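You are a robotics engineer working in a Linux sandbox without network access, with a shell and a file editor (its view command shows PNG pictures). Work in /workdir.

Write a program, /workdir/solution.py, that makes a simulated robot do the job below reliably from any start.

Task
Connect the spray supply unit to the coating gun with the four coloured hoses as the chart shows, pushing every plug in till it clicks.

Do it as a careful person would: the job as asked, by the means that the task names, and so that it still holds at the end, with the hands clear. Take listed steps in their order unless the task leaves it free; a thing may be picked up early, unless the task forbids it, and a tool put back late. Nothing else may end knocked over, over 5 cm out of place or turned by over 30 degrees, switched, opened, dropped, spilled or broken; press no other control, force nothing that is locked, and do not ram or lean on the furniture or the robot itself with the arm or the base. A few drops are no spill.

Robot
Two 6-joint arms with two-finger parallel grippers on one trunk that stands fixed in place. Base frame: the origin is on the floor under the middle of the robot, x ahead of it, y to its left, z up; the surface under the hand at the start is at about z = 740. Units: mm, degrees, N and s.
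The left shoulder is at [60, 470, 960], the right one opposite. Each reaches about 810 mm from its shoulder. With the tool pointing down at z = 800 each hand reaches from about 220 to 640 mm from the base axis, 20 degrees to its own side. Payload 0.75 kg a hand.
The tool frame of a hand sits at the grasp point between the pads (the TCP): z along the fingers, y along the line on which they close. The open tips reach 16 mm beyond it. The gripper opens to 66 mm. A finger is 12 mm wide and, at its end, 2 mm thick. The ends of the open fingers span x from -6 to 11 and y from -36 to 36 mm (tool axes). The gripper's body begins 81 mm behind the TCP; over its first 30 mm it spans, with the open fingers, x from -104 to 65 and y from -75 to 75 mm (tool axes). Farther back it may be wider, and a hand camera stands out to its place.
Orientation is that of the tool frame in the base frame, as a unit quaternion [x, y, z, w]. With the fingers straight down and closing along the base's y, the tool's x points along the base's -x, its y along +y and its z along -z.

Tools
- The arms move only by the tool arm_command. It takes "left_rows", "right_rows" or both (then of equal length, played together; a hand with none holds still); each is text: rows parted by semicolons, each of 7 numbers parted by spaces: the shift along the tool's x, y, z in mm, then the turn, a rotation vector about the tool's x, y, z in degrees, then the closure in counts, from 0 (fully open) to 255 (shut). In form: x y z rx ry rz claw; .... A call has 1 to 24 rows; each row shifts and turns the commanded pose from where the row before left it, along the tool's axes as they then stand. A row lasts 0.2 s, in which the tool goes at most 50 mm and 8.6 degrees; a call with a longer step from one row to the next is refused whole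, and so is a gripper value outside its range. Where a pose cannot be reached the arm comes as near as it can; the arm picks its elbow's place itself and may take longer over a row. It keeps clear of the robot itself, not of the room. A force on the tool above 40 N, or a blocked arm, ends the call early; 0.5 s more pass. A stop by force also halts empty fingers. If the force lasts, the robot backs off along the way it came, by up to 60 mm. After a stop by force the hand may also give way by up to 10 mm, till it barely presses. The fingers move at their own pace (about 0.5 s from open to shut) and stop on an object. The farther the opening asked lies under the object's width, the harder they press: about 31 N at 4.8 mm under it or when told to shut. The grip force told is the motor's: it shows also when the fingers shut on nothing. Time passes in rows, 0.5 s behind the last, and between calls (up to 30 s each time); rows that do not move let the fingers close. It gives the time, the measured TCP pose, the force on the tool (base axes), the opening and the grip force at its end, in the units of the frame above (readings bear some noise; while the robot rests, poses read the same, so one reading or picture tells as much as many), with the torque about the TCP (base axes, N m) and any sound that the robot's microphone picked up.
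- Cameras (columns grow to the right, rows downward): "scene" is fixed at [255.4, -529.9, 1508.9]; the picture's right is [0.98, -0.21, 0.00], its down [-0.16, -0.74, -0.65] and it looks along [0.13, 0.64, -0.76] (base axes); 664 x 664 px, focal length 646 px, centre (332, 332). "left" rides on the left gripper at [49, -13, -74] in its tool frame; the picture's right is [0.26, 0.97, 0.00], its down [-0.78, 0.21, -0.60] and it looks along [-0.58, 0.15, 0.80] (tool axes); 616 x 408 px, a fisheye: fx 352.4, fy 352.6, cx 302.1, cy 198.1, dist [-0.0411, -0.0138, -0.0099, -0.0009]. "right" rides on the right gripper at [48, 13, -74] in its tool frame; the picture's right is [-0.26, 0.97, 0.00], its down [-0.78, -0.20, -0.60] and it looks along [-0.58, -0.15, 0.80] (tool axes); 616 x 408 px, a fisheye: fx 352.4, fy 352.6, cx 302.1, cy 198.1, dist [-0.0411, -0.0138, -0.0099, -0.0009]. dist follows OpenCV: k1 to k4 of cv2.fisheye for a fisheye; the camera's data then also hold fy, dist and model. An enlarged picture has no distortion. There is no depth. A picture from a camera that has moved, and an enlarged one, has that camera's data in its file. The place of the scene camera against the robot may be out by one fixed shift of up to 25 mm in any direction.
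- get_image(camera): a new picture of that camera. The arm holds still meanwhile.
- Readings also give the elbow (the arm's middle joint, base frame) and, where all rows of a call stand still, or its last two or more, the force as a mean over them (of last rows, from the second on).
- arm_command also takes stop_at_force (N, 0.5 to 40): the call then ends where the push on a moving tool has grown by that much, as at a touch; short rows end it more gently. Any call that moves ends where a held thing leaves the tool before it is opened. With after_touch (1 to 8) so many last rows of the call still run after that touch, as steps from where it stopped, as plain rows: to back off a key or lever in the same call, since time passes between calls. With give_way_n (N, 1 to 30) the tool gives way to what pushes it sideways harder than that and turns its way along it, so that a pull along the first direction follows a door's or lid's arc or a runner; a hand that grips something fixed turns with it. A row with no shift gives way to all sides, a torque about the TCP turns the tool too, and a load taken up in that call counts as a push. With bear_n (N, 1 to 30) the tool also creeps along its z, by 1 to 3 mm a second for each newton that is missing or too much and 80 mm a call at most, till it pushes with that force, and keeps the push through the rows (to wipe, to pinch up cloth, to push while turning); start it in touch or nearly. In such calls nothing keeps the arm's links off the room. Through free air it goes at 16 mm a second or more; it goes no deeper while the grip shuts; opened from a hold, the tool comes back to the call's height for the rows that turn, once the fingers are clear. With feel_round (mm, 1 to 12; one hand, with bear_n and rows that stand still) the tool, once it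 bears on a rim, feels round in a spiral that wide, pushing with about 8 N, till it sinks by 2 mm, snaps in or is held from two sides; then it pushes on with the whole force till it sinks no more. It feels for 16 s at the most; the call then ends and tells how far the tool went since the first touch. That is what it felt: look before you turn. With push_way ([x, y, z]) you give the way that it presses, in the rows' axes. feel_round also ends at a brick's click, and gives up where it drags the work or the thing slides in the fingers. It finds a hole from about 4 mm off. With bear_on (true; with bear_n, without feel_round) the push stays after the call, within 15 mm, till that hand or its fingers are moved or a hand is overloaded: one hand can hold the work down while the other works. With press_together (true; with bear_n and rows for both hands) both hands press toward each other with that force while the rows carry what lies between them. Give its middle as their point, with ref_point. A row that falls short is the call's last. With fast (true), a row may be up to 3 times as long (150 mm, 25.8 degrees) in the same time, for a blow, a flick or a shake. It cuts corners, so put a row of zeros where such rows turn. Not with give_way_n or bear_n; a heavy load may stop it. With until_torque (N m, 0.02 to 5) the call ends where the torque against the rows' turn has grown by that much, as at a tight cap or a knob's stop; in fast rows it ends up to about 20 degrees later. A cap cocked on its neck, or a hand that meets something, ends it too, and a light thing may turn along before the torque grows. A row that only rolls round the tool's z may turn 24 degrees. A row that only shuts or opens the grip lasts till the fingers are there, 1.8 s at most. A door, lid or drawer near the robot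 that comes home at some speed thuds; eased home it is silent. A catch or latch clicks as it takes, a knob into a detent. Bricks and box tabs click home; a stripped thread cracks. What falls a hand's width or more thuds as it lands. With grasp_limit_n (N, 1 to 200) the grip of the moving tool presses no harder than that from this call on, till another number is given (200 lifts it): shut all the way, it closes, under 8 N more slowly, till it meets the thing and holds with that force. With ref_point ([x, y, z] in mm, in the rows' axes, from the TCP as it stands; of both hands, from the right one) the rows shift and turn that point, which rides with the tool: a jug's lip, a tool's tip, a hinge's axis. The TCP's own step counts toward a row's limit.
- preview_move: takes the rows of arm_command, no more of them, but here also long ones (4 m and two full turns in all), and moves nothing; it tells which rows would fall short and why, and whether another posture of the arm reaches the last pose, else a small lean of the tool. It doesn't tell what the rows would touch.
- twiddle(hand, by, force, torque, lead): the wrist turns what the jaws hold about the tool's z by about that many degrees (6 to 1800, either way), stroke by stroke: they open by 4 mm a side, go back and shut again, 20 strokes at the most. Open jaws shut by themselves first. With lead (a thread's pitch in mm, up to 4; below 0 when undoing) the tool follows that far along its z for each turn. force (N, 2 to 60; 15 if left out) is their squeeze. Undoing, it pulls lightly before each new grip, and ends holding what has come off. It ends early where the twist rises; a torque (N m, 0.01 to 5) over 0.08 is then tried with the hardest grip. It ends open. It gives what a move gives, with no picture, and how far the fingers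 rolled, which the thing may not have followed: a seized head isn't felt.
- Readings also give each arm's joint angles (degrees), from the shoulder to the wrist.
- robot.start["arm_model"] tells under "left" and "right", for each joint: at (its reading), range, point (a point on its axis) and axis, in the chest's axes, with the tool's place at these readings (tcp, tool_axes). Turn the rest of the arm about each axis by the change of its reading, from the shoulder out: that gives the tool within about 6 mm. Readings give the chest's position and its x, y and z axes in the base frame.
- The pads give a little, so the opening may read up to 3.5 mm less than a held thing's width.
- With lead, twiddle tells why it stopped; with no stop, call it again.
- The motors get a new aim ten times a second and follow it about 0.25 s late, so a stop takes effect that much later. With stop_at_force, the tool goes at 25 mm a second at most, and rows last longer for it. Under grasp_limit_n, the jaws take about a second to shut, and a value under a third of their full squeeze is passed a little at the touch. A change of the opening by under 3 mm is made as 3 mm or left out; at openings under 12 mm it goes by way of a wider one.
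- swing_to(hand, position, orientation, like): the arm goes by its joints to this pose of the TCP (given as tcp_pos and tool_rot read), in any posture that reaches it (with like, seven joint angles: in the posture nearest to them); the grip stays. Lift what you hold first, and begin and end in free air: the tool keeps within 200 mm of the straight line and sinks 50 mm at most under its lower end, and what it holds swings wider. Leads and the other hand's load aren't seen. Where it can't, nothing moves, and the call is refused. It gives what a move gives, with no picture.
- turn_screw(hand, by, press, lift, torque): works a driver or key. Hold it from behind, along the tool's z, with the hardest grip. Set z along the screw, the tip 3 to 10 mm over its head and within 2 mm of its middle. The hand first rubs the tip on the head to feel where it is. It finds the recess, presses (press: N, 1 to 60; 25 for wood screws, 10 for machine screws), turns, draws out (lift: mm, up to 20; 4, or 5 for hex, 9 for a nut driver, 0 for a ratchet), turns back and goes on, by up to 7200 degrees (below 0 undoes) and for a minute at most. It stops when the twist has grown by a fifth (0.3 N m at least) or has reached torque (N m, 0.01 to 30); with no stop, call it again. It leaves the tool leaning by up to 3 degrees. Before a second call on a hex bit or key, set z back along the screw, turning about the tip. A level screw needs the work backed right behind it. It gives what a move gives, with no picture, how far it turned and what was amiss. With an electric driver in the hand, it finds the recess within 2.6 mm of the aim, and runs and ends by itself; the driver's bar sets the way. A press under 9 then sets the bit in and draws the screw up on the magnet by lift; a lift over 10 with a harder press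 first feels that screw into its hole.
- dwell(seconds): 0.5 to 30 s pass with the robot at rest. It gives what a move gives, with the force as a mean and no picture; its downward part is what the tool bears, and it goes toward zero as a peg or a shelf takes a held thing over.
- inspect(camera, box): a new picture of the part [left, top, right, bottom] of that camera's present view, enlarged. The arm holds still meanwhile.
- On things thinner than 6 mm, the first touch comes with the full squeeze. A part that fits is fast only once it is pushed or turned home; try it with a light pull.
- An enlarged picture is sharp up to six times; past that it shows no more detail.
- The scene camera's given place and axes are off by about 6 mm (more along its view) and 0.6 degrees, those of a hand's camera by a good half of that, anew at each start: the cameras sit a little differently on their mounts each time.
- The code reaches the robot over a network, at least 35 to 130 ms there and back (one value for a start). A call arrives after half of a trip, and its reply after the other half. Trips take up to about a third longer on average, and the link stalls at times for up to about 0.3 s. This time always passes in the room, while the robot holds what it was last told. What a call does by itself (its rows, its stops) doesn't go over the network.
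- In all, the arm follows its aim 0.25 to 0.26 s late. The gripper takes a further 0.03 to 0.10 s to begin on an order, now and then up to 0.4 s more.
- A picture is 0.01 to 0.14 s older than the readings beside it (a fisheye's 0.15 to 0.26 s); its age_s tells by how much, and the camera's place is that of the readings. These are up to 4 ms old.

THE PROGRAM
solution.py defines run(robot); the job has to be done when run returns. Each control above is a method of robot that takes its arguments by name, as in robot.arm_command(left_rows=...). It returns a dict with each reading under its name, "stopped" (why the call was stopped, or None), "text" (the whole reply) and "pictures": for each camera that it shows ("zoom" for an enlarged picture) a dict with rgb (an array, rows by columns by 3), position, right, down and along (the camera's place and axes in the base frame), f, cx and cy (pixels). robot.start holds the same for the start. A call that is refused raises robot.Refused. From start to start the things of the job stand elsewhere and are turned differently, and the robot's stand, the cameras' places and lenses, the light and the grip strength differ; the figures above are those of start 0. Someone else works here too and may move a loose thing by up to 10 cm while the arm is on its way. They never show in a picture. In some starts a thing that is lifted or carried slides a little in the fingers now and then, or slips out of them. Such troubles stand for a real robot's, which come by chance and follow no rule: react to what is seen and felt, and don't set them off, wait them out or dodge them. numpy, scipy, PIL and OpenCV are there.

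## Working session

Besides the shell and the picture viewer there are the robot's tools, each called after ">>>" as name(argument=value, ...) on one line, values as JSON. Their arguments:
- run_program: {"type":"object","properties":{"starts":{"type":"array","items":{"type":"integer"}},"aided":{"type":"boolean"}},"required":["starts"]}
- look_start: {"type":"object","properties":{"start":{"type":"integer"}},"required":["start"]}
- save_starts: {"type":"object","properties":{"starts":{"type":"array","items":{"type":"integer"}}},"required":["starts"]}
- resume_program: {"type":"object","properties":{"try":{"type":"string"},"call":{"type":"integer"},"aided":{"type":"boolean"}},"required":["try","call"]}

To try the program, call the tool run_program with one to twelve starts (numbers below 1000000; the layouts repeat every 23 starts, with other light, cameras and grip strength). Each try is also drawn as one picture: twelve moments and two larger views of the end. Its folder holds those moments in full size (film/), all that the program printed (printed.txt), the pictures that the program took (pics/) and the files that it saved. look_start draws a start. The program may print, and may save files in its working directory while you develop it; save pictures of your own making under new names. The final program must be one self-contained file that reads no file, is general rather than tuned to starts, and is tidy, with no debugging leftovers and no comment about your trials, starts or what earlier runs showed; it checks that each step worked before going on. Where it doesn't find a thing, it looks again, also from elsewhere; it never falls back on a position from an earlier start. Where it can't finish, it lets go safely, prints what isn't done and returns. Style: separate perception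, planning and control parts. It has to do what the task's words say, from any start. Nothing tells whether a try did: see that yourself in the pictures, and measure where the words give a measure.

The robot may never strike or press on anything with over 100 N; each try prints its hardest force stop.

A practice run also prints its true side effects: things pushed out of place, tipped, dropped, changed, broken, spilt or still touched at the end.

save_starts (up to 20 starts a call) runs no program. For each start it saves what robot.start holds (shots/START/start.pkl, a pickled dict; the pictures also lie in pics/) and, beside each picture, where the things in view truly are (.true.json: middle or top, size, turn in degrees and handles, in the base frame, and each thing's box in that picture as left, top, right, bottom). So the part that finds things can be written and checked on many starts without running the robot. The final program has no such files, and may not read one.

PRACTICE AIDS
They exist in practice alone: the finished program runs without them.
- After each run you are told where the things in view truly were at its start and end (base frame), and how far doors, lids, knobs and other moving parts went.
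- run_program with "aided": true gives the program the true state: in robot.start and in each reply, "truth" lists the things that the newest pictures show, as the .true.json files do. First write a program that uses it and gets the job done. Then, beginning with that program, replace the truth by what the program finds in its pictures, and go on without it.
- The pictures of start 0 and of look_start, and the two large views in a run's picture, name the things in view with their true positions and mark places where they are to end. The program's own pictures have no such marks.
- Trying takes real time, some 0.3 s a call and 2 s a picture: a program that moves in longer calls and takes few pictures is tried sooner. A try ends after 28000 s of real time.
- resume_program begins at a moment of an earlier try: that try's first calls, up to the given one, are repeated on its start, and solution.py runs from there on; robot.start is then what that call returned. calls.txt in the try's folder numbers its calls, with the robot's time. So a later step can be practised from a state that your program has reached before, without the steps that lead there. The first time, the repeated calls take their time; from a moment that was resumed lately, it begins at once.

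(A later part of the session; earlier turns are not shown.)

```bash
cd /workdir; ls; ls runs | tail -30; wc -l parts/*.py; cat dev/mk.sh
```

```text
__pycache__
dev
parts
pics
runs
shots
solution.py
start0
tmp
043_start1054
043_start1055
043_start1056
043_start1057
044_start1054
044_start1058
044_start1059
044_start1060
044_start1061
044_start1062
044_start1063
044_start1064
044_start1065
044_start1066
044_start1067
044_start1077
045_start1054
046_start1054
047_start1081
047_start1082
047_start1083
047_start1084
047_start1085
047_start1086
047_start1087
047_start1088
047_start1089
047_start1090
047_start1091
047_start1100
   120 parts/00_head.py
   430 parts/10_vision.py
    72 parts/11_chart.py
   145 parts/12_bench.py
   451 parts/20_plan.py
   196 parts/30_arm.py
   510 parts/40_job.py
   156 parts/90_dev.py
  2080 total
#!/bin/bash
cd /workdir
if [ "$1" = final ]; then cat parts/[0-8]*.py > solution.py; else cat parts/[0-9]*.py > solution.py; fi
python3 -m py_compile solution.py && wc -l solution.py
```

```bash
cd /workdir; cat parts/00_head.py parts/10_vision.py parts/11_chart.py
```

```text
"""Connects the spray supply unit to the coating gun with four hoses, as the chart shows.

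The file has three parts. Perception finds sockets, plugs and the chart in the pictures of the hand
cameras. Planning chooses hands, grasps and paths. Control moves the arms and checks every step.
Lengths are in mm and angles in degrees.
"""
import copy
import itertools
import re
from contextlib import suppress
from dataclasses import dataclass, field, replace
from functools import cached_property, partial

import cv2
import numpy as np
from scipy.optimize import least_squares, linear_sum_assignment
from scipy.spatial.transform import Rotation

# The bench and the two units. The units face the robot; each has a row of four sockets.
TABLE = 740.0
SOCKET_Z = TABLE + 50.5
SOCKET_PITCH = 46.0
RING_RADIUS = {'supply': 10.3, 'gun': 10.12}  # the ring's dark rim shows only on the light face
UNIT_HALF_WIDTH = 107.0
UNIT_DEPTH = 110.0
UNIT_HEIGHT = {'supply': 110.0, 'gun': 90.0}
UNIT_TOP_LOAD = {'supply': (12.0, 125.0), 'gun': (15.0, 135.0)}  # gauges, gun: set back by, height
OUTWARD = {'supply': 1, 'gun': -1}  # the way along y that leads away from the other unit
LABEL_SIZE = {'supply': (45.0, 15.0), 'gun': (26.0, 25.0)}

# The chart leans back behind the units. Each of its bars joins two fields that name sockets.
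CHART_LEAN = 19.0
FIELD_SIZE = {'supply': (150.0, 52.0), 'gun': (80.0, 52.0)}

# A plug, in its own frame: the origin is the middle of the hexagon, x points to the tip.
HEX_RADIUS = 8.5
HEX_HALF = 12.8
PLUG_HALF = 23.0
FERRULE_END = 4.25
SEAT = 10.8  # from the middle of a plug that is home to the front of the socket's ring
HOSE_LENGTH = 470.0
HOSE_REACH = 390.0  # along the table, from a socket to the loose end of its hose
VIVID = ('blue', 'yellow', 'red')  # the fourth hose is white

# How a loose plug may lie: the height of its middle, and how far its tip dips. Its hose can hold it up.
FLAT, NOSE_DOWN = (HEX_RADIUS, 0), (14, 30)
ON_TABLE = [FLAT, NOSE_DOWN, (17, 12), (27, 15)]
ALOFT = list(itertools.product(range(40, 141, 10), (0, -20, 20)))  # dragged onto other hoses, or onto a unit

# The gripper, in the tool frame.
TIP_Z = 16.0
TIP_X = (-1.3, 9.0)
FULL_OPENING = 66.0

X_AXIS, Y_AXIS, Z_AXIS = np.eye(3)


def unit_vector(v):
    return v / np.maximum(np.linalg.norm(v, axis=-1, keepdims=True), 1e-9)


def turn(vector):
    return Rotation.from_rotvec(vector, degrees=True).as_matrix()


def turn_of(matrix):
    return Rotation.from_matrix(matrix).as_rotvec(degrees=True)


def grid(*axes):
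    return np.stack(np.meshgrid(*axes, indexing='ij'), -1).reshape(-1, len(axes)).astype(float)


@dataclass(frozen=True, eq=False)
class Pose:
    """A place and an orientation, or a stack of them."""
    p: np.ndarray
    R: np.ndarray = field(default_factory=lambda: np.eye(3))

    def __matmul__(self, other):
        return Pose(self.p + other.p @ self.R.T, self.R @ other.R)

    def inverse(self):
        return Pose(-self.p @ self.R, self.R.T)

    def place(self, points):
        return points @ np.swapaxes(self.R, -1, -2) + (self.p if self.p.ndim == 1 else self.p[:, None])

    def local(self, points):
        return (points - self.p) @ self.R

    def shifted(self, by):
        return Pose(self.p + by, self.R)

    def varied(self, change):
        """The pose after a shift, then a yaw, pitch and roll, all in its own axes."""
        change = np.asarray(change, float)
        return self @ Pose(change[..., :3], Rotation.from_euler('ZYX', change[..., 3:], degrees=True).as_matrix())

    @property
    def heading(self):
        return np.degrees(np.arctan2(self.R[1, 0], self.R[0, 0]))

    @property
    def tilt(self):
        return np.degrees(np.arcsin(self.R[2, 0]))


@dataclass(frozen=True, eq=False)
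class Box:
    """A block whose sides lie along the base axes."""
    low: np.ndarray
    high: np.ndarray

    def distance(self, points):
        gap = np.maximum(self.low - points, points - self.high)
        return np.linalg.norm(np.maximum(gap, 0), axis=-1) + np.minimum(gap.max(-1), 0)

    def planes(self, margin=0.0):
        return np.vstack([np.eye(3), -np.eye(3)]), np.r_[self.high, -self.low] + margin


# ======================================================================================================
# Perception
# ======================================================================================================

def ramp(value, low, high):
    return np.clip((value - low) / (high - low), 0, 1)


def sample(image, pixels):
    """The image's values at these pixels, which may come in an array of any shape."""
    flat = pixels.reshape(-1, 2).astype(np.float32)
    padded = np.resize(flat, (len(flat) // 1000 + 1, 1000, 2)) if len(flat) else np.zeros((1, 1, 2), np.float32)
    values = cv2.remap(image, padded, None, cv2.INTER_LINEAR, borderMode=cv2.BORDER_REPLICATE)
    return values.reshape(-1, *image.shape[2:])[:len(flat)].reshape(pixels.shape[:-1] + image.shape[2:])


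def hidden_by(planes, eye, points):
    """Whether the line from the eye to each point passes through the convex body inside the planes."""
    normals, offsets = planes
    room = offsets - normals @ eye
    rate = (points - eye) @ normals.T
    at = room / np.where(np.abs(rate) < 1e-9, 1e-9, rate)
    return np.where(rate < 0, at, 0).max(-1).clip(0) < np.where(rate >= 0, at, 1).min(-1).clip(None, 1)


def finger_planes(opening, side, margin):
    """One finger as a wedge, in the tool frame; side is +1 or -1."""
    normals = np.array([[0, 0, 1], [0, -side, -0.105], [0, side, 0.46], [-1, 0, 0.39], [1, 0, 0.34], [1, 0, 0],
                        [0, 0, -1]])
    at_tip = np.array([0, -opening / 2, opening / 2 + 2, -TIP_X[0], TIP_X[1], TIP_X[1] + 13, TIP_Z + 62])
    return normals, at_tip + normals[:, 2] * TIP_Z + margin


class View:
    """A picture of a hand camera, with the poses of that camera and of its hand."""

    def __init__(self, picture, hand, mount, opening, joints=None, cast=1.0):
        self.picture, self.hand, self.mount, self.opening = picture, hand, mount, opening
        self.joints, self.cast = joints, cast
        self.size = np.array(picture['rgb'].shape[1::-1])
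        self.camera = hand @ mount
        self.eye = self.camera.p
        self.focal = np.array([picture['f'], picture.get('fy', picture['f'])])
        self.centre = np.array([picture['cx'], picture['cy']])
        self.bend = np.r_[picture['dist'][::-1], 1] if picture.get('model') == 'fisheye' else None

    def from_hand(self, hand):
        return View(self.picture, hand, self.mount, self.opening, self.joints, self.cast)

    def project(self, points):
        local = self.camera.local(points)
        if self.bend is None:
            return local[..., :2] / np.maximum(local[..., 2:], 1) * self.focal + self.centre
        angle = np.minimum(np.arctan2(np.hypot(local[..., :1], local[..., 1:2]), local[..., 2:]), 1.3)
        return unit_vector(local[..., :2]) * angle * np.polyval(self.bend, angle ** 2) * self.focal + self.centre

    def ray(self, pixels):
        flat = (np.asarray(pixels, float) - self.centre) / self.focal
        angle = radius = np.linalg.norm(flat, axis=-1, keepdims=True)
        if self.bend is None:
            angle = np.arctan(radius)
        else:
            for _ in range(8):
                angle = np.minimum(radius / np.polyval(self.bend, angle ** 2), 1.3)
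        return np.concatenate([unit_vector(flat) * np.sin(angle), np.cos(angle)], -1) @ self.camera.R.T

    def at_height(self, pixels, z):
        ray = self.ray(pixels)
        return self.eye + ray * (z - self.eye[2]) / np.minimum(ray[..., 2:], -1e-3)

    def scale(self, point):
        """Pixels to a millimetre at the point."""
        return self.focal[0] / np.linalg.norm(point - self.eye)

    def shows(self, points, boxes=(), margin=1.0):
        """Whether each point is in the picture, and not behind a finger or one of the boxes."""
        pixels = self.project(points)
        seen = ((pixels > 2) & (pixels < self.size - 3)).all(-1)
        for side in (1, -1):
            seen &= ~hidden_by(finger_planes(self.opening, side, margin), self.mount.p, self.hand.local(points))
        for box in boxes:
            seen &= ~hidden_by(box.planes(), self.eye, points)
        return seen

    @cached_property
    def rgb(self):
        balanced = np.minimum(self.picture['rgb'] / self.cast, 255 / np.max(self.cast))
        return cv2.GaussianBlur(balanced.astype(np.float32), (0, 0), 0.7)

    @cached_property
    def tone(self):
        return cv2.GaussianBlur(np.sqrt(self.picture['rgb'].astype(np.float32) / 255 + 0.02), (0, 0), 1.0)

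    @cached_property
    def goldness(self):
        red, green, blue = cv2.split(self.rgb)
        return (np.minimum(red, green) - blue) / (green + 20)

    @cached_property
    def colours(self):
        """For each hose colour, how much each pixel looks like it, from 0 to 1. Brass counts as yellow."""
        red, green, blue = cv2.split(self.rgb)
        darkest = np.minimum(np.minimum(red, green), blue)
        glare = ramp(darkest, 105, 130)
        yellower, redder = np.minimum(red, green) - blue, red - np.maximum(green, blue)
        maps = {'yellow': np.maximum(ramp(self.goldness, 0.2, 0.42), glare * ramp(yellower, 30, 48))
                * ramp(green / (red + 1), 0.45, 0.6),
                'red': np.maximum(ramp(redder / (red + 20), 0.25, 0.42), glare * ramp(redder, 17, 30)),
                'blue': np.maximum(ramp((blue - np.maximum(green, 1.25 * red)) / (blue + 20), 0.1, 0.25),
                                   glare * ramp(blue - red, 15, 27) * ramp(blue - green, 5, 15))}
        tint = 1 - darkest / (np.maximum(np.maximum(red, green), blue) + 1)
        size = int(np.clip(36 * self.focal[0] / (self.eye[2] - TABLE), 15, 401))
        ground = cv2.morphologyEx(darkest, cv2.MORPH_OPEN, np.ones((size, size), np.uint8))
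        ground = np.maximum(ground, 0.75 * np.median(darkest[green > 1.12 * red + 3].tolist() or [80]))
        maps['white'] = (ramp(darkest / ground, 1.15, 1.45) * ramp(tint, 0.24, 0.15) * ramp(green / (red + 1), 1.2, 1.1)
                         * (1 - np.maximum(maps['red'], maps['blue'])))
        return maps


def colour_cast(view):
    """The camera's gain in each colour against green, from the grey of the fingers."""
    pixels = grid(*(np.arange(10, side - 10, 4) for side in view.size))
    grey = sample(view.rgb, pixels[~view.shows(view.eye + 300 * view.ray(pixels), margin=-3)]) + 1
    return np.median(grey / grey[:, 1:2], axis=0) ** 0.8


# ----- Fitting outlines to the edges in a picture

def line(start, end, count):
    """Points along a straight edge, clear of its ends, with their tangents."""
    start, end = np.asarray(start, float), np.asarray(end, float)
    along = np.linspace(0.1, 0.9, count)[:, None]
    return np.hstack([start + along * (end - start), np.tile(unit_vector(end - start), (count, 1))])


def arc(centre, radius, first, second, angles):
    """Points along a circle, with their tangents."""
    cos, sin = np.cos(np.radians(angles))[:, None], np.sin(np.radians(angles))[:, None]
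    return np.hstack([centre + radius * (cos * first + sin * second), cos * second - sin * first])


def projected_outline(view, pose, outline):
    pixels = view.project(pose.place(outline[:, :3]))
    along = unit_vector(view.project(pose.place(outline[:, :3] + 0.1 * outline[:, 3:])) - pixels)
    return pixels, along[..., ::-1] * [-1, 1]


def nearest_edges(image, pixels, normals, reach, faint):
    """How far along each normal the likeliest edge lies, in pixels, and its strength from 0 to 1."""
    steps = np.arange(-reach - 2, reach + 2.01, 0.5)
    tangents = normals[:, None, ::-1] * [1, -1]
    rows = pixels[:, None] + normals[:, None] * steps[:, None]
    values = sum(sample(image, rows + side * tangents) for side in (-2, 0, 2)) / 3
    rise = np.linalg.norm(values[:, 6:] - values[:, :-6], axis=2)
    offsets = (steps[6:] + steps[:-6])[1:-1] / 2
    before, here, after = rise[:, :-2], rise[:, 1:-1], rise[:, 2:]
    strength = ((here >= before) & (here >= after)) * here ** 2 / (here ** 2 + faint ** 2)
    best = np.arange(len(pixels)), (strength * np.exp(-(offsets / reach) ** 2)).argmax(1)
    bend = np.minimum(before[best] - 2 * here[best] + after[best], -1e-6)
    return offsets[best[1]] + np.clip(0.25 * (before[best] - after[best]) / bend, -0.5, 0.5), strength[best]


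def fit_outline(view, outline_at, prior, spread, change, reaches, faint=0.035):
    """Moves an outline onto the picture's edges.

    The pose is the prior after a change (see Pose.varied) whose parts are expected within spread.
    outline_at(pose) gives the edges that can be seen; reaches tells how far to look in each round, in mm.
    An edge with the contrast faint counts half. Returns the pose and the share of the outline that lies on edges.
    """
    change, spread = np.array(change, float), np.array(spread, float)
    scale = view.scale(prior.p)
    support = 0.0
    for reach in np.maximum(np.array(reaches) * scale, 1.5):
        outline = outline_at(prior.varied(change))
        if len(outline) < 12:
            return prior, 0.0
        pixels, normals = projected_outline(view, prior.varied(change), outline)
        offsets, strength = nearest_edges(view.tone, pixels, normals, reach, faint)
        targets = pixels + normals * offsets[:, None]
        noise = max(reach / 4, 0.5)
        for _ in range(4):
            trials = prior.varied(change + np.vstack([np.zeros(6), 0.01 * np.eye(6)]))
            misses = ((view.project(trials.place(outline[:, :3])) - targets) * normals).sum(-1) / noise
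            slopes = (misses[1:] - misses[0]) / 0.01
            weights = 0.5 * strength / (1 + misses[0] ** 2)
            change -= np.linalg.solve((slopes * weights) @ slopes.T + np.diag(spread ** -2),
                                      (slopes * weights) @ misses[0] + change / spread ** 2)
        support = np.mean(strength * np.exp(-(misses[0] * noise / max(0.15 * scale, 1.0)) ** 2))
    return prior.varied(change), support


# ----- The camera's place on the hand

def fingertip_outline(opening, side):
    """The edges of the fingertips that the camera sees; it sits on the side -side of the tool's y."""
    (front, back), half = TIP_X, opening / 2
    edges = [line((back, side * half, TIP_Z), (back + 6.3, side * half, TIP_Z - 20), 10),
             line((back, -side * (half + 1), TIP_Z), (back + 4.4, -side * (half + 2.4), TIP_Z - 14), 10)]
    for y in (half, -half):
        edges += [line((back, y, TIP_Z), (front, y, TIP_Z), 8),
                  line((front, y, TIP_Z), (front - 2.8, y, TIP_Z - 14), 10)]
    return np.vstack(edges)


def measure_mount(views):
    """The camera's true pose in the tool frame, from where the open fingertips show in the views."""
    mount = views[0].mount
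    outline = fingertip_outline(views[0].opening, -np.sign(mount.p[1]))
    own = [View(view.picture, Pose(np.zeros(3)), mount, view.opening) for view in views]
< truncated lines 332-341 >
...tline(view, lambda pose: outline, view.hand, [4, 4, 4, 0.01, 0.01, 0.01], start, [1, 0.7, 0.5])
            for view in own]
    best = max(support for _, support in fits)
    return mount.shifted(-np.median([pose.p for pose, support in fits if support > 0.8 * best], axis=0))


# ----- Sockets

def nothing(points):
    return np.zeros(points.shape[:-1], bool)


def find_rings(view, centre, half_size, hidden=nothing):
    """The brass rings of the sockets, as points in the upright plane through centre, the clearest first."""
    ys, zs = (np.arange(-half, half + 0.1) for half in half_size)
    points = centre + grid([0], ys, zs).reshape(len(ys), len(zs), 3)
    seen = view.shows(points) & ~hidden(points)
    pixels = view.project(points)
    gold, light = sample(view.goldness, pixels).clip(0, 0.6), sample(view.tone[..., 0], pixels)
    radius = np.hypot(*np.mgrid[-18:19, -18:19])

    def mean(image, inner, outer):
        kernel = ((radius >= inner) & (radius <= outer)).astype(np.float32)
        share, total = (cv2.filter2D(part.astype(np.float32), -1, kernel / kernel.sum(), borderType=cv2.BORDER_CONSTANT)
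                        for part in (seen, image * seen))
        return total / np.maximum(share, 1e-3), share

    (hole, hole_seen), (ring, ring_seen) = mean(light, 0, 2.3), mean(light, 5.5, 9)
    score = (mean(gold, 5.5, 9)[0] - mean(gold, 14, 17)[0]) * (0.4 + ramp(hole / (ring + 0.01), 1, 0.5))
    score = (score * (hole < 0.97 * ring) * (hole_seen > 0.5) * (ring_seen > 0.5)).astype(np.float32)
    peaks = (score > 0.11) & (score == cv2.dilate(score, np.ones((25, 25), np.uint8)))
    return points[peaks][np.argsort(-score[peaks])]


def fit_ring(view, guess, radius, spread, hidden=nothing):
    """The middle of a socket's ring, ranged by its size, and how well the ring's outline fits."""
    circle = arc(np.zeros(3), radius, Y_AXIS, Z_AXIS, np.arange(0, 360, 3.0))

    def outline_at(pose):
        points = pose.place(circle[:, :3])
        return circle[view.shows(points) & ~hidden(points)]

    pose, support = fit_outline(view, outline_at, Pose(guess), [*spread, 1, 1, 0.1], np.zeros(6),
                                [2, 1.4, 1, 0.7, 0.6], faint=0.15)
    return pose.p, support


# ----- Plugs

def lying(place, heading):
    return Pose(np.array(place, float), turn([0, 0, heading]))


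def postured(view, plug, posture):
    """The plug in another posture, where the view shows it in the same place."""
    height, dip = posture
    return lying(view.at_height(view.project(plug.p), TABLE + height), plug.heading).varied([0, 0, 0, 0, dip, 0])


def round_plug(plug, margin):
    """The corners of a block round the plug."""
    return plug.place(grid([-1, 1], [-1, 1], [-1, 1]) * [PLUG_HALF + margin, HEX_RADIUS + margin, margin / 2])


def behind_plug(view, plug):
    """A test for whether the plug hides points from the view."""
    half = np.array([PLUG_HALF - 4, HEX_RADIUS, HEX_RADIUS])
    planes = Box(-half - 8 * X_AXIS, half - 5 * X_AXIS).planes(0.7)
    return lambda points: hidden_by(planes, plug.local(view.eye), plug.local(points))


def plug_match(view, colour, poses, boxes=()):
    """How well the picture's colours fit a plug in each of a stack of poses, from about 0 to 1."""
    axis, sight = poses.R[:, :, 0], unit_vector(poses.p - view.eye)
    side = np.cross(axis, sight)
    sin = np.linalg.norm(side, axis=1, keepdims=True).clip(0.25, 1)
    side, bulge = side / sin, np.sqrt(1 - sin ** 2) / sin
    from_behind = (axis * sight).sum(1, keepdims=True) > 0

    def seen_as(name, along, across):
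        along = np.broadcast_to(along, (len(axis), np.shape(along)[-1]))
        points = (poses.p[:, None, None] + along[:, :, None, None] * axis[:, None, None]
                  + np.array(across)[:, None] * side[:, None, None]).reshape(len(axis), -1, 3)
        seen = view.shows(points, boxes, margin=0.5)
        values = sample(view.colours[name], view.project(points))
        return ((values * seen).sum(1) + 0.3) / (seen.sum(1) + 0.6), seen.mean(1)

    front = HEX_HALF + 6.5 * bulge
    rear = np.where(from_behind, -HEX_HALF + 7.5 * bulge, -HEX_HALF - 6.5 * bulge)
    body, shown = seen_as(colour, rear + 2 + np.linspace(0, 1, 6) * (front - rear - 4), [-5.5, -2.5, 0, 2.5, 5.5])
    beside = seen_as(colour, np.linspace(-9, 11, 5), [-11.5, -10, 10, 11.5])[0]
    ahead = seen_as(colour, front + np.array([2.5, 5]) / sin, [-6, -4.5, 4.5, 6])[0]
    neck = seen_as(colour, np.minimum(rear, -HEX_HALF - 5 * bulge) - [5, 8], [-8.5, -7.5, 7.5, 8.5])[0]
    ferrule = seen_as('yellow', np.minimum(rear, -HEX_HALF + 3 * bulge) - [2.5, 4.5, 6.5], [-2.5, 0, 2.5])[0]
    hose = seen_as(colour, np.array([-27, -31, -35]), [-2, 0, 2])[0]
    return (body * (0.4 + 0.4 * ferrule + 0.2 * hose) - 0.4 * beside - 0.3 * ahead - 0.1 * neck) * ramp(shown, 0.3, 0.7)


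def best_match(view, colour, prior, spread, boxes=(), rounds=5):
    """Narrows a random search round the prior. Returns the best change (see Pose.varied) and its match."""
    rng = np.random.default_rng(0)
    spread = np.array(spread, float)
    middle, width = np.zeros(6), spread
    for _ in range(rounds):
        changes = middle + width * rng.standard_normal((300, 6))
        scores = plug_match(view, colour, prior.varied(changes), boxes) - 0.01 * ((changes / spread) ** 2).sum(1)
        elite = changes[np.argsort(-scores)[:25]]
        middle, width = elite.mean(0), elite.std(0) + 0.08 * spread
    return middle, plug_match(view, colour, prior.varied(middle[None]), boxes)[0]


def plug_places(view, colour, height):
    """Where the colour shows as thick as a plug at this height, the thickest first, and how far it extends there."""
    thickness = cv2.distanceTransform((view.colours[colour] > 0.5).astype(np.uint8), cv2.DIST_L2, 5)
    thickness = cv2.GaussianBlur(thickness, (0, 0), 1.5)
    rows, columns = np.nonzero((thickness > 2) & (thickness == cv2.dilate(thickness, np.ones((7, 7), np.uint8))))
    places = view.at_height(np.c_[columns, rows], TABLE + height)
    ranges = np.linalg.norm(places - view.eye, axis=1)
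    radii = thickness[rows, columns] * ranges / view.focal[0]
    with_brass = (np.maximum(view.colours[colour], view.colours['yellow']) > 0.4).astype(np.uint8)
    _, parts, sizes, _ = cv2.connectedComponentsWithStats(cv2.dilate(with_brass, np.ones((3, 3), np.uint8)))
    spans = sizes[parts[rows, columns]][:, [cv2.CC_STAT_WIDTH, cv2.CC_STAT_HEIGHT]].max(1) * ranges / view.focal[0]
    likely = (radii > 4.6) & (radii < 15) & (ranges < 2 * (view.eye[2] - TABLE) + 60)
    order = np.argsort(-radii[likely])
    return places[likely][order], spans[likely][order]


def find_plugs(view, colour, boxes, area, aloft):
    """The plugs of this colour in the area, on the table or also aloft, roughly: (pose, match), the clearest first."""
    found = []
    for height, dip in [FLAT, NOSE_DOWN] + (ALOFT[::6] if aloft else []):
        doubt, shortest = (0, 0) if (height, dip) == FLAT else (0.15, 45)  # rare; only its hose tells it from a nut
        places, spans = plug_places(view, colour, height)
        starts = grid([-4, 0, 4], [-4, 0, 4], [0], np.arange(0, 360, 15), [dip], [0])
        tried = []
        for place in places[view.shows(places, boxes) & area(places) & (spans > shortest)]:
            if len(tried) == 10 or any(np.linalg.norm(place - other) < 12 for other in tried):
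                continue
            tried.append(place)
            scores = plug_match(view, colour, Pose(place).varied(starts), boxes) - doubt
            if scores.max() > 0.3:
                prior = Pose(place).varied(starts[scores.argmax()])
                change, match = best_match(view, colour, prior, [4, 3, 0.5, 10, 1, 0.1], boxes, rounds=4)
                found.append((postured(view, prior.varied(change), (height, dip)), match - doubt))
    found.sort(key=lambda plug: -plug[1])
    return [(pose, match) for k, (pose, match) in enumerate(found)
            if match > 0.55 and all(np.linalg.norm(pose.p - other.p) > 25 for other, _ in found[:k])]


def seated(socket):
    """The pose of a plug that is home in the socket."""
    return Pose(socket - SEAT * X_AXIS)


def find_in_socket(view, colour, socket, boxes):
    """Like find_plugs, for a plug that sticks in the socket, home or not."""
    prior = seated(socket - 3 * X_AXIS)
    change, match = best_match(view, colour, prior, [4, 3, 2, 4, 5, 0.1], boxes)
    return [(prior.varied(change), match)] if match > 0.55 and np.abs(change[:3]).max() < 11 else []


def plug_outline(view, pose):
    """The edges of the hexagon and of the ferrule's end that the view shows."""
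    eye = pose.local(view.eye)
    angles = np.radians(np.arange(0, 360, 60))
    corners = HEX_RADIUS * np.c_[0 * angles, np.sin(angles), np.cos(angles)]
    middles = (corners + np.roll(corners, -1, 0)) / 2
    facing = ((eye - middles) * middles).sum(1) > 0
    half = HEX_HALF * X_AXIS
    edges = []
    for k, corner in enumerate(corners):
        if facing[k] or facing[k - 1]:
            edges.append(line(corner - half, corner + half, 12))
        if facing[k]:
            edges += [line(corner + end, corners[(k + 1) % 6] + end, 7) for end in (half, -half)]
    up = unit_vector(eye * [0, 1, 1])
    edges.append(arc(-(PLUG_HALF - 0.4) * X_AXIS, FERRULE_END, up, np.cross(X_AXIS, up), np.linspace(-70, 70, 10)))
    edges = np.vstack(edges)
    return edges[view.shows(pose.place(edges[:, :3]), margin=0.4)]


def fit_plug(view, colour, prior, spread, boxes=()):
    """The exact pose of a plug near the prior, how well its edges fit and how well its colours do."""
    spread = np.r_[spread, 1e3]
    rough = best_match(view, colour, prior, np.r_[spread[:5], 0.1], boxes)[0]
    fits = []
    for start, roll in itertools.product((rough[:5], np.zeros(5)), (0, 15, 30, 45)):
        pose, support = fit_outline(view, lambda at: plug_outline(view, at), prior, spread, np.r_[start, roll],
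                                    [2.5, 2, 1.4, 1, 0.6, 0.4])
        fits.append((pose, support, plug_match(view, colour, pose.varied(np.zeros((1, 6))), boxes)[0]))
    return max(fits, key=lambda fit: fit[1] + 0.5 * fit[2])


def fit_loose_plug(view, colour, prior, spread, boxes, aloft):
    """Like fit_plug, but the plug may lie in quite another posture if it is aloft or its outline is unclear."""
    fits = [fit_plug(view, colour, prior, spread, boxes)]
    if aloft or fits[0][1] < 0.5:
        others = (fit_plug(view, colour, postured(view, prior, posture), spread, boxes)
                  for posture in ON_TABLE + (ALOFT if aloft else []))
        fits += [(plug, support, match) for plug, support, match in others if support > 0.55 and match > 0.5]
    return max(fits, key=lambda fit: fit[1])


def stand_out(view, colour, socket, boxes):
    """How far the plug stands out of its seat: infinite if the socket is empty, NaN if that is unclear."""
    fits = [fit_plug(view, colour, seated(socket - out * X_AXIS), [2.5, 2.5, 2, 2, 2], boxes) for out in (0, 4, 8)]
    plug, support, _ = max(fits, key=lambda fit: fit[1])
    if support > 0.45:
        return seated(socket).p[0] - view.at_height(view.project(plug.p), socket[2])[0]
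    return np.inf if len(find_rings(view, socket, (20, 20))) else np.nan


# ----- The chart

def rectangle(frame, size, step):
    """Rows of points over an upright rectangle round the frame's origin, in the order in which one reads."""
    ys, zs = (np.arange(side / 2, -side / 2 - 0.01, -step) for side in size)
    return frame.place(grid([0], ys, zs).reshape(len(ys), len(zs), 3).swapaxes(0, 1))


def label_points(socket, unit):
    """Points over the label above a socket."""
    return rectangle(Pose(socket + (13.5 + LABEL_SIZE[unit][1] / 2) * Z_AXIS), LABEL_SIZE[unit], 0.25)


def printed(view, points):
    return sample(view.tone[..., 1], view.project(points))


def chart_bar(view, colour, around):
    """The left and the right end of what shows of the chart's bar in this colour; or None. The chart is near around."""
    points = rectangle(Pose(around, turn([0, CHART_LEAN, 0])), (800, 220), 2.0)
    pixels = view.project(points)
    paper = sample(view.tone, pixels).min(-1)
    coloured = (sample(view.colours[colour], pixels) > 0.5) & view.shows(points)
    count, parts = cv2.connectedComponents(coloured.astype(np.uint8))
    bars = {}
    for part in (parts == k for k in range(1, count)):
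        if part.sum() > 80:
            spreads, axes = np.linalg.eigh(np.cov(points[part].T))
            thickness, length = np.sqrt(12 * spreads[1:].clip(0))
            beside = (np.roll(part, 5, 0) | np.roll(part, -5, 0)) & ~part
            if 6 < thickness < 20 and length > 3 * thickness and abs(axes[2, 2]) < 0.6:
                half = axes[:, 2] * np.sign(axes[1, 2]) * length / 2
                bars[length * np.median(paper[beside]) ** 4] = points[part].mean(0) + [half, -half]
    return bars[max(bars)] if bars else None


def chart_fields(view, unit, around):
    """For each colour whose bar shows, points over the field that names its socket on the unit."""
    bars = {colour: chart_bar(view, colour, around) for colour in VIVID}
    bars = {colour: ends[::OUTWARD[unit]] for colour, ends in bars.items() if ends is not None}
    if not bars:
        return {}
    level = [end - view.at_height(view.project(other), end[2]) for end, other in bars.values()]
    way = unit_vector(sum(each * (each @ each) for each in level))
    board = turn([0, 0, -np.degrees(np.arctan(way[0] / way[1]))]) @ turn([0, CHART_LEAN, 0])
    offset = way * (FIELD_SIZE[unit][0] / 2 - 8) + 4 * Z_AXIS
    return {colour: rectangle(Pose(end + offset, board), FIELD_SIZE[unit], 0.5) for colour, (end, _) in bars.items()}


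def likeness(print_on_chart, label):
    """How well the label, at whatever size, matches a part of the chart's print; up to 1."""
    chart, best = cv2.GaussianBlur(print_on_chart, (0, 0), 1.2), 0.0
    for scale, aspect in itertools.product(np.geomspace(0.45, 1.2, 21), (0.86, 0.93, 1, 1.07, 1.15)):
        sized = cv2.resize(label, None, fx=scale * aspect, fy=scale, interpolation=cv2.INTER_AREA)
        sized = cv2.GaussianBlur(sized, (0, 0), 1.0)
        if np.all(np.less(sized.shape, chart.shape)):
            best = max(best, cv2.matchTemplate(chart, sized, cv2.TM_CCOEFF_NORMED).max())
    return best


def read_column(view, fields, labels):
    """For each hose colour, the index of the socket whose label the chart gives for it; None if that is unclear.

    The white bar hardly shows on the paper, so the white hose gets the socket that is left over.
    """
    scores = np.array([[likeness(printed(view, points), label) for label in labels] for points in fields.values()])
    indices, (second, best) = scores.argmax(1), np.sort(scores).T[-2:]
    if best.min() < 0.72 or (best - second).min() < 0.1 or len(set(indices)) < len(fields):
        return None
    return {**dict(zip(fields, indices)), 'white': (set(range(len(labels))) - set(indices)).pop()}
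```

```bash
cd /workdir; cat parts/12_bench.py; sed -n 1,230p parts/20_plan.py
```

```text
# ----- Hoses

def clutter(view, colour, plug, boxes):
    """What else lies round a plug: points on the tops of the other hoses and plugs."""
    steps = np.arange(-64, 64.1, 1.0)
    level = lying([*plug.p[:2], plug.p[2] - 3], plug.heading)
    local = grid(steps, steps, [0]).reshape(len(steps), len(steps), 3)
    points = level.place(local)
    body = Box(np.array([-PLUG_HALF, -HEX_RADIUS, -HEX_RADIUS]), np.array([PLUG_HALF, HEX_RADIUS, HEX_RADIUS]))
    seen = view.shows(points, boxes) & ~hidden_by(body.planes(1.0), plug.local(view.eye), plug.local(points))
    own_hose = (local[..., 0] < -15) & (np.abs(local[..., 1]) < 3 - 0.2 * local[..., 0])
    pixels = view.project(points)
    found = []
    for name, image in view.colours.items():
        covered = (sample(image, pixels) > 0.6) & seen & ~(own_hose & (name == colour))
        inside = cv2.distanceTransform(covered.astype(np.uint8), cv2.DIST_L2, 3)
        thick = cv2.dilate((inside > 6).astype(np.uint8), np.ones((9, 9), np.uint8))
        top = np.where(thick, np.minimum(6 + 2 * inside, 15), np.minimum(3 + 2 * inside, 7)) - 4.5
        found.append((points + top[..., None] * Z_AXIS)[::2, ::2][inside[::2, ::2] > 1.2])
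    return np.vstack(found)


def lies_on(view, colour, plug):
    """Whether a hose of this colour covers a part of the plug, across it or along one of its edges."""
    side = unit_vector(np.cross(plug.R[:, 0], plug.p - view.eye))
    lines = grid(np.linspace(-7.3, 7.3, 9), np.arange(-5, 12)).reshape(9, -1, 2) @ np.array([side, plug.R[:, 0]])
    return (sample(view.colours[colour], view.project(plug.p + lines)) > 0.6).mean(1).max() > 0.33


def hose_traces(view, points, boxes):
    """For each colour, how wide the hose shows in each row of points, and where its middle lies in that row."""
    pixels, seen = view.project(points), view.shows(points, boxes)
    traces = {}
    for colour, image in view.colours.items():
        covered = ((sample(image, pixels) > 0.5) & seen).astype(np.uint8)
        covered = cv2.morphologyEx(covered, cv2.MORPH_OPEN, np.ones((2, 2)))
        _, parts, sizes, _ = cv2.connectedComponentsWithStats(covered)
        covered = (parts > 0) & (sizes[parts, cv2.CC_STAT_HEIGHT] > 25)
        widths = covered.sum(1)
        traces[colour] = widths, (covered * points[..., 0]).sum(1) / widths.clip(1)
    return traces


def crossings(view, middle, boxes):
    """Where loose hoses cross near the middle: the upper one's colour, the lower one's and the y of the place."""
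    ys, xs = np.arange(-180, 181.0), np.arange(-145, 146.0)
    points = middle + grid(ys, xs, [5]).reshape(len(ys), len(xs), 3)[..., [1, 0, 2]]
    traces, found = hose_traces(view, points, boxes), []
    for upper, lower in itertools.permutations(traces, 2):
        (over, first), (under, second) = traces[upper], traces[lower]
        apart = np.flatnonzero((over > 4) & (under > 4) & (np.abs(np.abs(first - second) - 14) < 8))
        for a, b in zip(apart, apart[1:]):
            if (first - second)[a] * (first - second)[b] < 0 and over[a:b].min() > 3 > under[a:b].min():
                found.append((upper, lower, middle[1] + ys[(a + b) // 2]))
    return found


# ----- The bench

def socket_row(view, unit):
    """The longest row of the unit's sockets in the view, from left to right. The supply unit has the light face."""
    found = []
    for ahead in (140, 175, 220, 275, 340):
        rings = find_rings(view, np.array([view.eye[0] + ahead, view.eye[1], SOCKET_Z]), (300, 80))
        found += [ring for ring in view.at_height(view.project(rings), SOCKET_Z)
                  if 0.8 < (ring[0] - view.eye[0]) / ahead < 1.25
                  and all(np.linalg.norm(ring - other) > 15 for other in found)]
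    rings = []
    for ring in sorted(found, key=lambda point: -point[1]):
        light, beside = (np.median(sample(view.tone[..., 1], view.project(ring + grid([0], ys, [-2, 0, 2]))))
                         for ys in ([-7, 7], [-20, 20]))
        if (beside > 0.88 * light) == (unit == 'supply'):
            rings.append(ring)
    rows = []
    for ring in rings:
        row = next((row for row in rows if abs(row[-1][1] - ring[1] - SOCKET_PITCH) < 6
                    and abs(row[-1][0] - ring[0]) < 11), None)
        if row is None:
            rows.append([ring])
        else:
            row.append(ring)
    return np.array(max(rows, key=len, default=[]))


def known_rings(view, sockets):
    """Which of a row of sockets the view shows, and where."""
    rings = find_rings(view, sockets.mean(0), (115, 45))[:6]
    if not len(rings):
        return [], []
    offsets = (rings[:, None] - sockets).reshape(-1, 3)
    gaps = np.linalg.norm(rings[:, None] - sockets - offsets[:, None, None], axis=-1)
    best = gaps[np.argmax((gaps < 6).sum((1, 2)) - np.linalg.norm(offsets, axis=1) / 40)]
    indices = np.flatnonzero(best.min(0) < 6)
    return indices, rings[best.argmin(0)[indices]]


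def sharpened(view, rings, unit):
    """The rings' places after a fit of their outlines, where that fits."""
    fits = [fit_ring(view, ring, RING_RADIUS[unit], [6, 6, 6]) for ring in rings]
    return np.array([place if support > 0.4 else ring for ring, (place, support) in zip(rings, fits)])


class Bench:
    """Where the two units stand, and how each arm truly lies against its readings."""
    ERRORS = np.array([1.2, 0.8, 1.2, 3.5, 2, 2.5, 1.5, 1.5, 2, 0.35, 0.35, 0.35])  # see Chain.corrected

    def __init__(self, start):
        self.middles = {}
        self.chains = {side: Chain(start, side) for side in ('left', 'right')}
        self.sightings = []

    def socket(self, unit, index):
        return np.array([*self.middles[unit], SOCKET_Z]) + np.multiply.outer(1.5 - index, SOCKET_PITCH * Y_AXIS)

    def boxes(self):
        boxes = []
        for unit, (x, y) in self.middles.items():
            for set_back, height in ((0, UNIT_HEIGHT[unit]), UNIT_TOP_LOAD[unit]):
                boxes.append(Box(np.array([x + set_back, y - UNIT_HALF_WIDTH + set_back, TABLE - 50]),
                                 np.array([x + UNIT_DEPTH, y + UNIT_HALF_WIDTH - set_back, TABLE + height])))
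        return boxes

    def add_rings(self, side, view, unit, indices, rings):
        """Takes in some of a unit's rings as a hand saw them (all of them the first time), and fits everything anew."""
        self.middles.setdefault(unit, rings.mean(0)[:2])
        self.sightings.append((side, view, unit, np.array(indices), view.project(rings)))
        units, given = list(self.middles), [chain.given for chain in self.chains.values()]
        count = 2 * len(self.ERRORS)

        def misses(values):
            errors = values[:count].reshape(2, -1) * self.ERRORS
            self.chains = {chain.side: chain.corrected(error) for chain, error in zip(given, errors)}
            self.middles = dict(zip(units, values[count:].reshape(-1, 2)))
            parts = [values[:count], np.diff(values[count::2]) / 2]  # the units stand side by side
            for seen_by, seen, name, sockets, pixels in self.sightings:
                moved = seen.from_hand(self.chains[seen_by].forward(seen.joints)[0])
                miss = moved.project(self.socket(name, sockets)) - pixels
                parts += [(miss - miss.mean(0)).ravel() / 0.5, miss.mean(0) / 0.9]
            return np.concatenate(parts)

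        first = np.r_[np.zeros(count), np.ravel([self.middles[name] for name in units])]
        rough = least_squares(misses, first).x
        misses(least_squares(misses, rough, loss='soft_l1', f_scale=2.0).x)


# ======================================================================================================
# Planning
# ======================================================================================================

def tool_axes(yaw, pitch, roll=0.0):
    """The tool's orientation. At yaw 0 a held plug points ahead; pitch leans the fingertips that way."""
    angles = np.stack(np.broadcast_arrays(yaw, roll, np.negative(pitch)), -1)
    return Rotation.from_euler('ZXY', angles, degrees=True).as_matrix() * [-1, 1, -1]


def body_room(hands):
    """How far the hand stays from where the robot would stop it to spare its own stand."""
    stand = Box(np.array([-400, -700, 0.0]), np.array([125, 700, 810.0]))
    return (stand.distance(hands.place(np.array([[-16, 0, -117.0], [-12, 0, -39]]))) - [128, 95]).min(-1)


class Chain:
    """The joints of one arm."""
    MOVING = [0, 1, 3, 4, 5, 6]
    MARGIN = np.array([8, 5, 8, 8, 8, 4])
    LONGEST_REACH = 580.0  # from the shoulder to the wrist; farther out, friction swamps the force reading
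    SHORTEST_REACH = 205.0
    HAND_LENGTH = 200.0

    def __init__(self, start, side):
        model = start['arm_model'][side]
        chest = Pose(np.array(start['chest position'], float), np.array(start['chest axes'], float).T)
        self.side = side
        self.outward = 1 if side == 'left' else -1
        self.rest = np.array(model['at'], float)[self.MOVING]
        self.limits = np.array(model['range'], float)[self.MOVING]
        self.points = chest.place(np.array(model['point'], float)[self.MOVING])
        self.axes = unit_vector(np.array(model['axis'], float)[self.MOVING] @ chest.R.T)
        self.tool = chest @ Pose(np.array(model['tcp'], float),
                                 Rotation.from_matrix(np.transpose(model['tool_axes'])).as_matrix())
        self.shoulder = np.array([60, self.outward * 470, 960.0])
        self.limits[3], self.limits[4, 0] = (-133, 133), 7  # the wrist neither straightens nor flips over
        self.given = self

    def corrected(self, errors):
        """The chain as it truly is: errors holds those of the six joints' zeros, and the tool's shift and turn."""
        true = copy.copy(self.given)
        true.rest = self.given.rest - errors[:6]
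        true.tool = self.given.tool @ Pose(errors[6:9], turn(errors[9:]))
        return true

    def forward(self, joints):
        """The tool's pose, and how it changes with each joint."""
        link, axes, points = Pose(np.zeros(3)), [], []
        for axis, point, angle in zip(self.axes, self.points, np.radians(joints - self.rest)):
            axes.append(link.R @ axis)
            points.append(link.place(point))
            swing = cv2.Rodrigues(axis * angle)[0]
            link = link @ Pose(point - swing @ point, swing)
        tool = link @ self.tool
        return tool, np.hstack([np.cross(axes, tool.p - np.array(points)), self.HAND_LENGTH * np.array(axes)]).T

    def solve(self, pose, joints):
        """The joint angles for a pose, nearest to the given ones, and by how much they miss it."""
        for _ in range(25):
            tool, slopes = self.forward(joints)
            error = np.r_[pose.p - tool.p, self.HAND_LENGTH * cv2.Rodrigues(pose.R @ tool.R.T)[0].ravel()]
            miss = np.linalg.norm(error)
            if miss < 0.01:
                break
            step = slopes.T @ np.linalg.solve(slopes @ slopes.T + min(4 * miss, 400) * np.eye(6), error)
            joints = joints + np.degrees(step) * min(1, 0.3 / np.abs(step).max())
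        return joints, miss

    def angles(self, pose):
        """Yaw, pitch and roll of the tool, with the yaw in the range that this wrist can turn through."""
        yaw, roll, pitch = Rotation.from_matrix(pose.R * [-1, 1, -1]).as_euler('ZXY', degrees=True)
        lowest = -180 - 40 * self.outward
        return np.array([(yaw - lowest) % 360 + lowest, -pitch, roll])

    def between(self, start, end, stride):
        """Poses from start to end, at most a stride and 7 degrees apart."""
        first, last = self.angles(start), self.angles(end)
        count = int(max(np.linalg.norm(end.p - start.p) / stride, np.abs(last - first).sum() / 7)) + 1
        return [Pose(start.p + (end.p - start.p) * part, tool_axes(*(first + (last - first) * part)))
                for part in np.arange(1, count + 1) / count]

    def stretch(self, pose):
        return np.linalg.norm(pose.p - self.HAND_LENGTH * pose.R[..., 2] - self.shoulder, axis=-1)

    def strain(self, hands):
        """A cost for poses near the ends of the arm's range."""
        stretch = self.stretch(hands)
        return (0.04 * np.clip(stretch - 525, 0, None) + 0.1 * np.clip(30 - body_room(hands), 0, None)
                + 100 * ((stretch > self.LONGEST_REACH - 5) | (stretch < self.SHORTEST_REACH) | (body_room(hands) < 3)))

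    def reaches(self, pose):
        if not self.SHORTEST_REACH < self.stretch(pose) < self.LONGEST_REACH:
            return False
        joints = self.rest
        for waypoint in self.between(self.tool, pose, 1e3)[::-6][::-1]:
            joints, miss = self.solve(waypoint, joints)
        return (miss < 1 and body_room(self.given.forward(joints)[0]) > 12
                and np.all((joints > self.limits[:, 0] + self.MARGIN) & (joints < self.limits[:, 1] - self.MARGIN)))


def hand_points(opening):
    """Points on the fingers, the rail, the camera and the motor, in the tool frame."""
    parts = [grid([-26, 0, 26], np.linspace(-76, 76, 17), [-72, -102]),
             grid([-45, -70, -95, -120], [-30, 0, 30], [-90, -140]),
             grid([45, 68], [-28, 0, 28], [-68, -100]),
             grid([-42, 42], [-42, 42], [-130, -165, -200])]
    for height in (0, 4, 9, 16, 24, 34, 44, 54, 64, 74):
        rise = min(height, 64)
        outer = opening / 2 + 2 + min(0.44 * height, 25)
        parts.append(grid(np.linspace(TIP_X[0] - 1 - 0.38 * rise, TIP_X[1] + 1 + 0.34 * rise, 3),
                          [-outer, -opening / 2, opening / 2, outer], [TIP_Z - height]))
    return np.vstack(parts)


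def clearance(hands, opening, boxes):
    """How far the hand stays from the boxes, in each of a stack of poses. Errors grow from the tips up."""
    points = hand_points(opening)
    doubt = 0.03 * (TIP_Z - points[:, 2])
    placed = hands.place(points)
    return np.min([np.full(len(placed), 100.0)] + [(box.distance(placed) - doubt).min(-1) for box in boxes], axis=0)


def stacked(poses):
    return Pose(np.array([pose.p for pose in poses]), np.array([pose.R for pose in poses]))


def backed(hand, by):
    return hand.shifted(-by * hand.R[:, 2])


def viewpoint(chain, mount, target, distance, ways, boxes):
    """The first pose of these (yaw, pitch) that the arm reaches, with the target between the fingers; or None."""
    for yaw, pitch in ways:
        axes = tool_axes(yaw, pitch)
        hand = Pose(target - axes @ mount.place(distance * Z_AXIS), axes)
        if hand.p[2] > TABLE + 70 and clearance(stacked([hand]), FULL_OPENING, boxes) > 20 and chain.reaches(hand):
            return hand
    return None


def inward(chain, pitch, yaws=(0, 15, 30, 45, 60)):
    """Ways to look at something from the front, turning ever more to the other arm's side."""
    return [(-yaw * chain.outward, pitch + lean) for yaw in yaws for lean in (0, 12, -12, 24)]


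def downward(heading):
    """Ways to look down at something, the steepest first, turned as near as may be to the heading."""
    return sorted(itertools.product(range(-120, 121, 30), (-10, 2, 14, 26)),
                  key=lambda way: way[1] + 0.1 * abs(way[0] - heading))


def route(chain, start, goal, opening, boxes):
    """Waypoints from start to goal: straight if they are close, otherwise up, over and down."""
    wanted = min(12, clearance(stacked([start, goal]), opening, boxes).min() - 1)
    near = np.linalg.norm(goal.p - start.p) < 60 and np.abs(chain.angles(goal) - chain.angles(start)).max() < 30
    for height in [0] * int(near) + [TABLE + 100, TABLE + 130, TABLE + 160]:
        ends = [end.shifted(-unit_vector(end.R[:, 2] - Z_AXIS) * 1.03 * max(height - end.p[2], 0))
                for end in (start, goal)]
        stops = [start, *ends, goal]
        path = [pose for a, b in zip(stops, stops[1:]) for pose in chain.between(a, b, 12)]
        if clearance(stacked(path), opening, boxes).min() >= wanted:
            break
    return [stop for stop, last in zip(stops[1:], stops) if stop is goal or np.linalg.norm(stop.p - last.p) > 1]


def plug_box(socket):
    return Box(socket - [SEAT + PLUG_HALF, HEX_RADIUS, HEX_RADIUS], socket + [0, HEX_RADIUS, HEX_RADIUS])


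@dataclass(frozen=True)
class Grasp:
    """A way to take a lying plug: by its hexagon, or by its hose right behind the ferrule."""
    skew: float
    pitch: float
    roll: float
    along: float
    opening: float

    @property
    def on_hose(self):
        return self.along < -PLUG_HALF

    @property
    def width(self):
        return 8.0 if self.on_hose else 18.0

    @cached_property
    def hand(self):
        """The hand's pose in the plug's frame as the fingers meet it, with their tips down at the table."""
        axes = tool_axes(self.skew, self.pitch, self.roll)
        pad = np.array([np.mean(TIP_X), 0, TIP_Z])
        corners = grid(TIP_X, [-self.width / 2 - 1, self.width / 2 + 1], [TIP_Z]) - pad
        depth = ((corners @ axes.T)[:, 2].min() + 9.0) / -axes[2, 2]
        return Pose(self.along * X_AXIS - axes @ (pad - depth * Z_AXIS), axes)

    @cached_property
    def depth(self):
        return TIP_Z - self.hand.local(self.along * X_AXIS)[2]

    @cached_property
    def upright(self):
        """The hand's pose in the plug's frame once the plug lies square in the fingers, and they stand level."""
        hand = replace(self, skew=180 * (self.skew == 180)).hand
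        return Pose(np.zeros(3), turn([-np.degrees(np.arctan(hand.R[2, 1] / hand.R[1, 1])), 0, 0])) @ hand

    @property
    def rise(self):
        """How much farther back a rolled hand has to stay while its fingers are open."""
        return (self.opening - self.width) / 2 * np.tan(np.radians(abs(self.roll)))

    @property
    def risk(self):
        """A cost for grasps that are askew, narrow or shallow, and so may miss or hold badly."""
        narrow, shallow = self.opening < 25, max((4.3 if self.on_hose else 6.8) - self.depth, 0)
        return (abs(self.skew) % 180 * (0.3 if narrow else 0.12) + 0.08 * abs(self.roll) + 2.0 * shallow ** 2 + narrow
                + 2 * (self.skew == 180) + 3 * self.on_hose)


def either_way(*values):
    return sorted({sign * value for value in values for sign in (1, -1)})


USUAL_GRASP = Grasp(0, 26, 0, -3, 28)
PLUGGING_GRASPS = [Grasp(*values) for values in itertools.product(
    either_way(0, 10, 20), (22, 15, 30, 38), either_way(0, 10, 18), (-3, -7, 2), (28, 22))]
SHIFTING_GRASPS = [Grasp(*values) for values in itertools.chain(
    itertools.product((0, 15, -15, 180), either_way(0, 15), either_way(0, 15, 25), either_way(0, 7), (26, 22)),
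```

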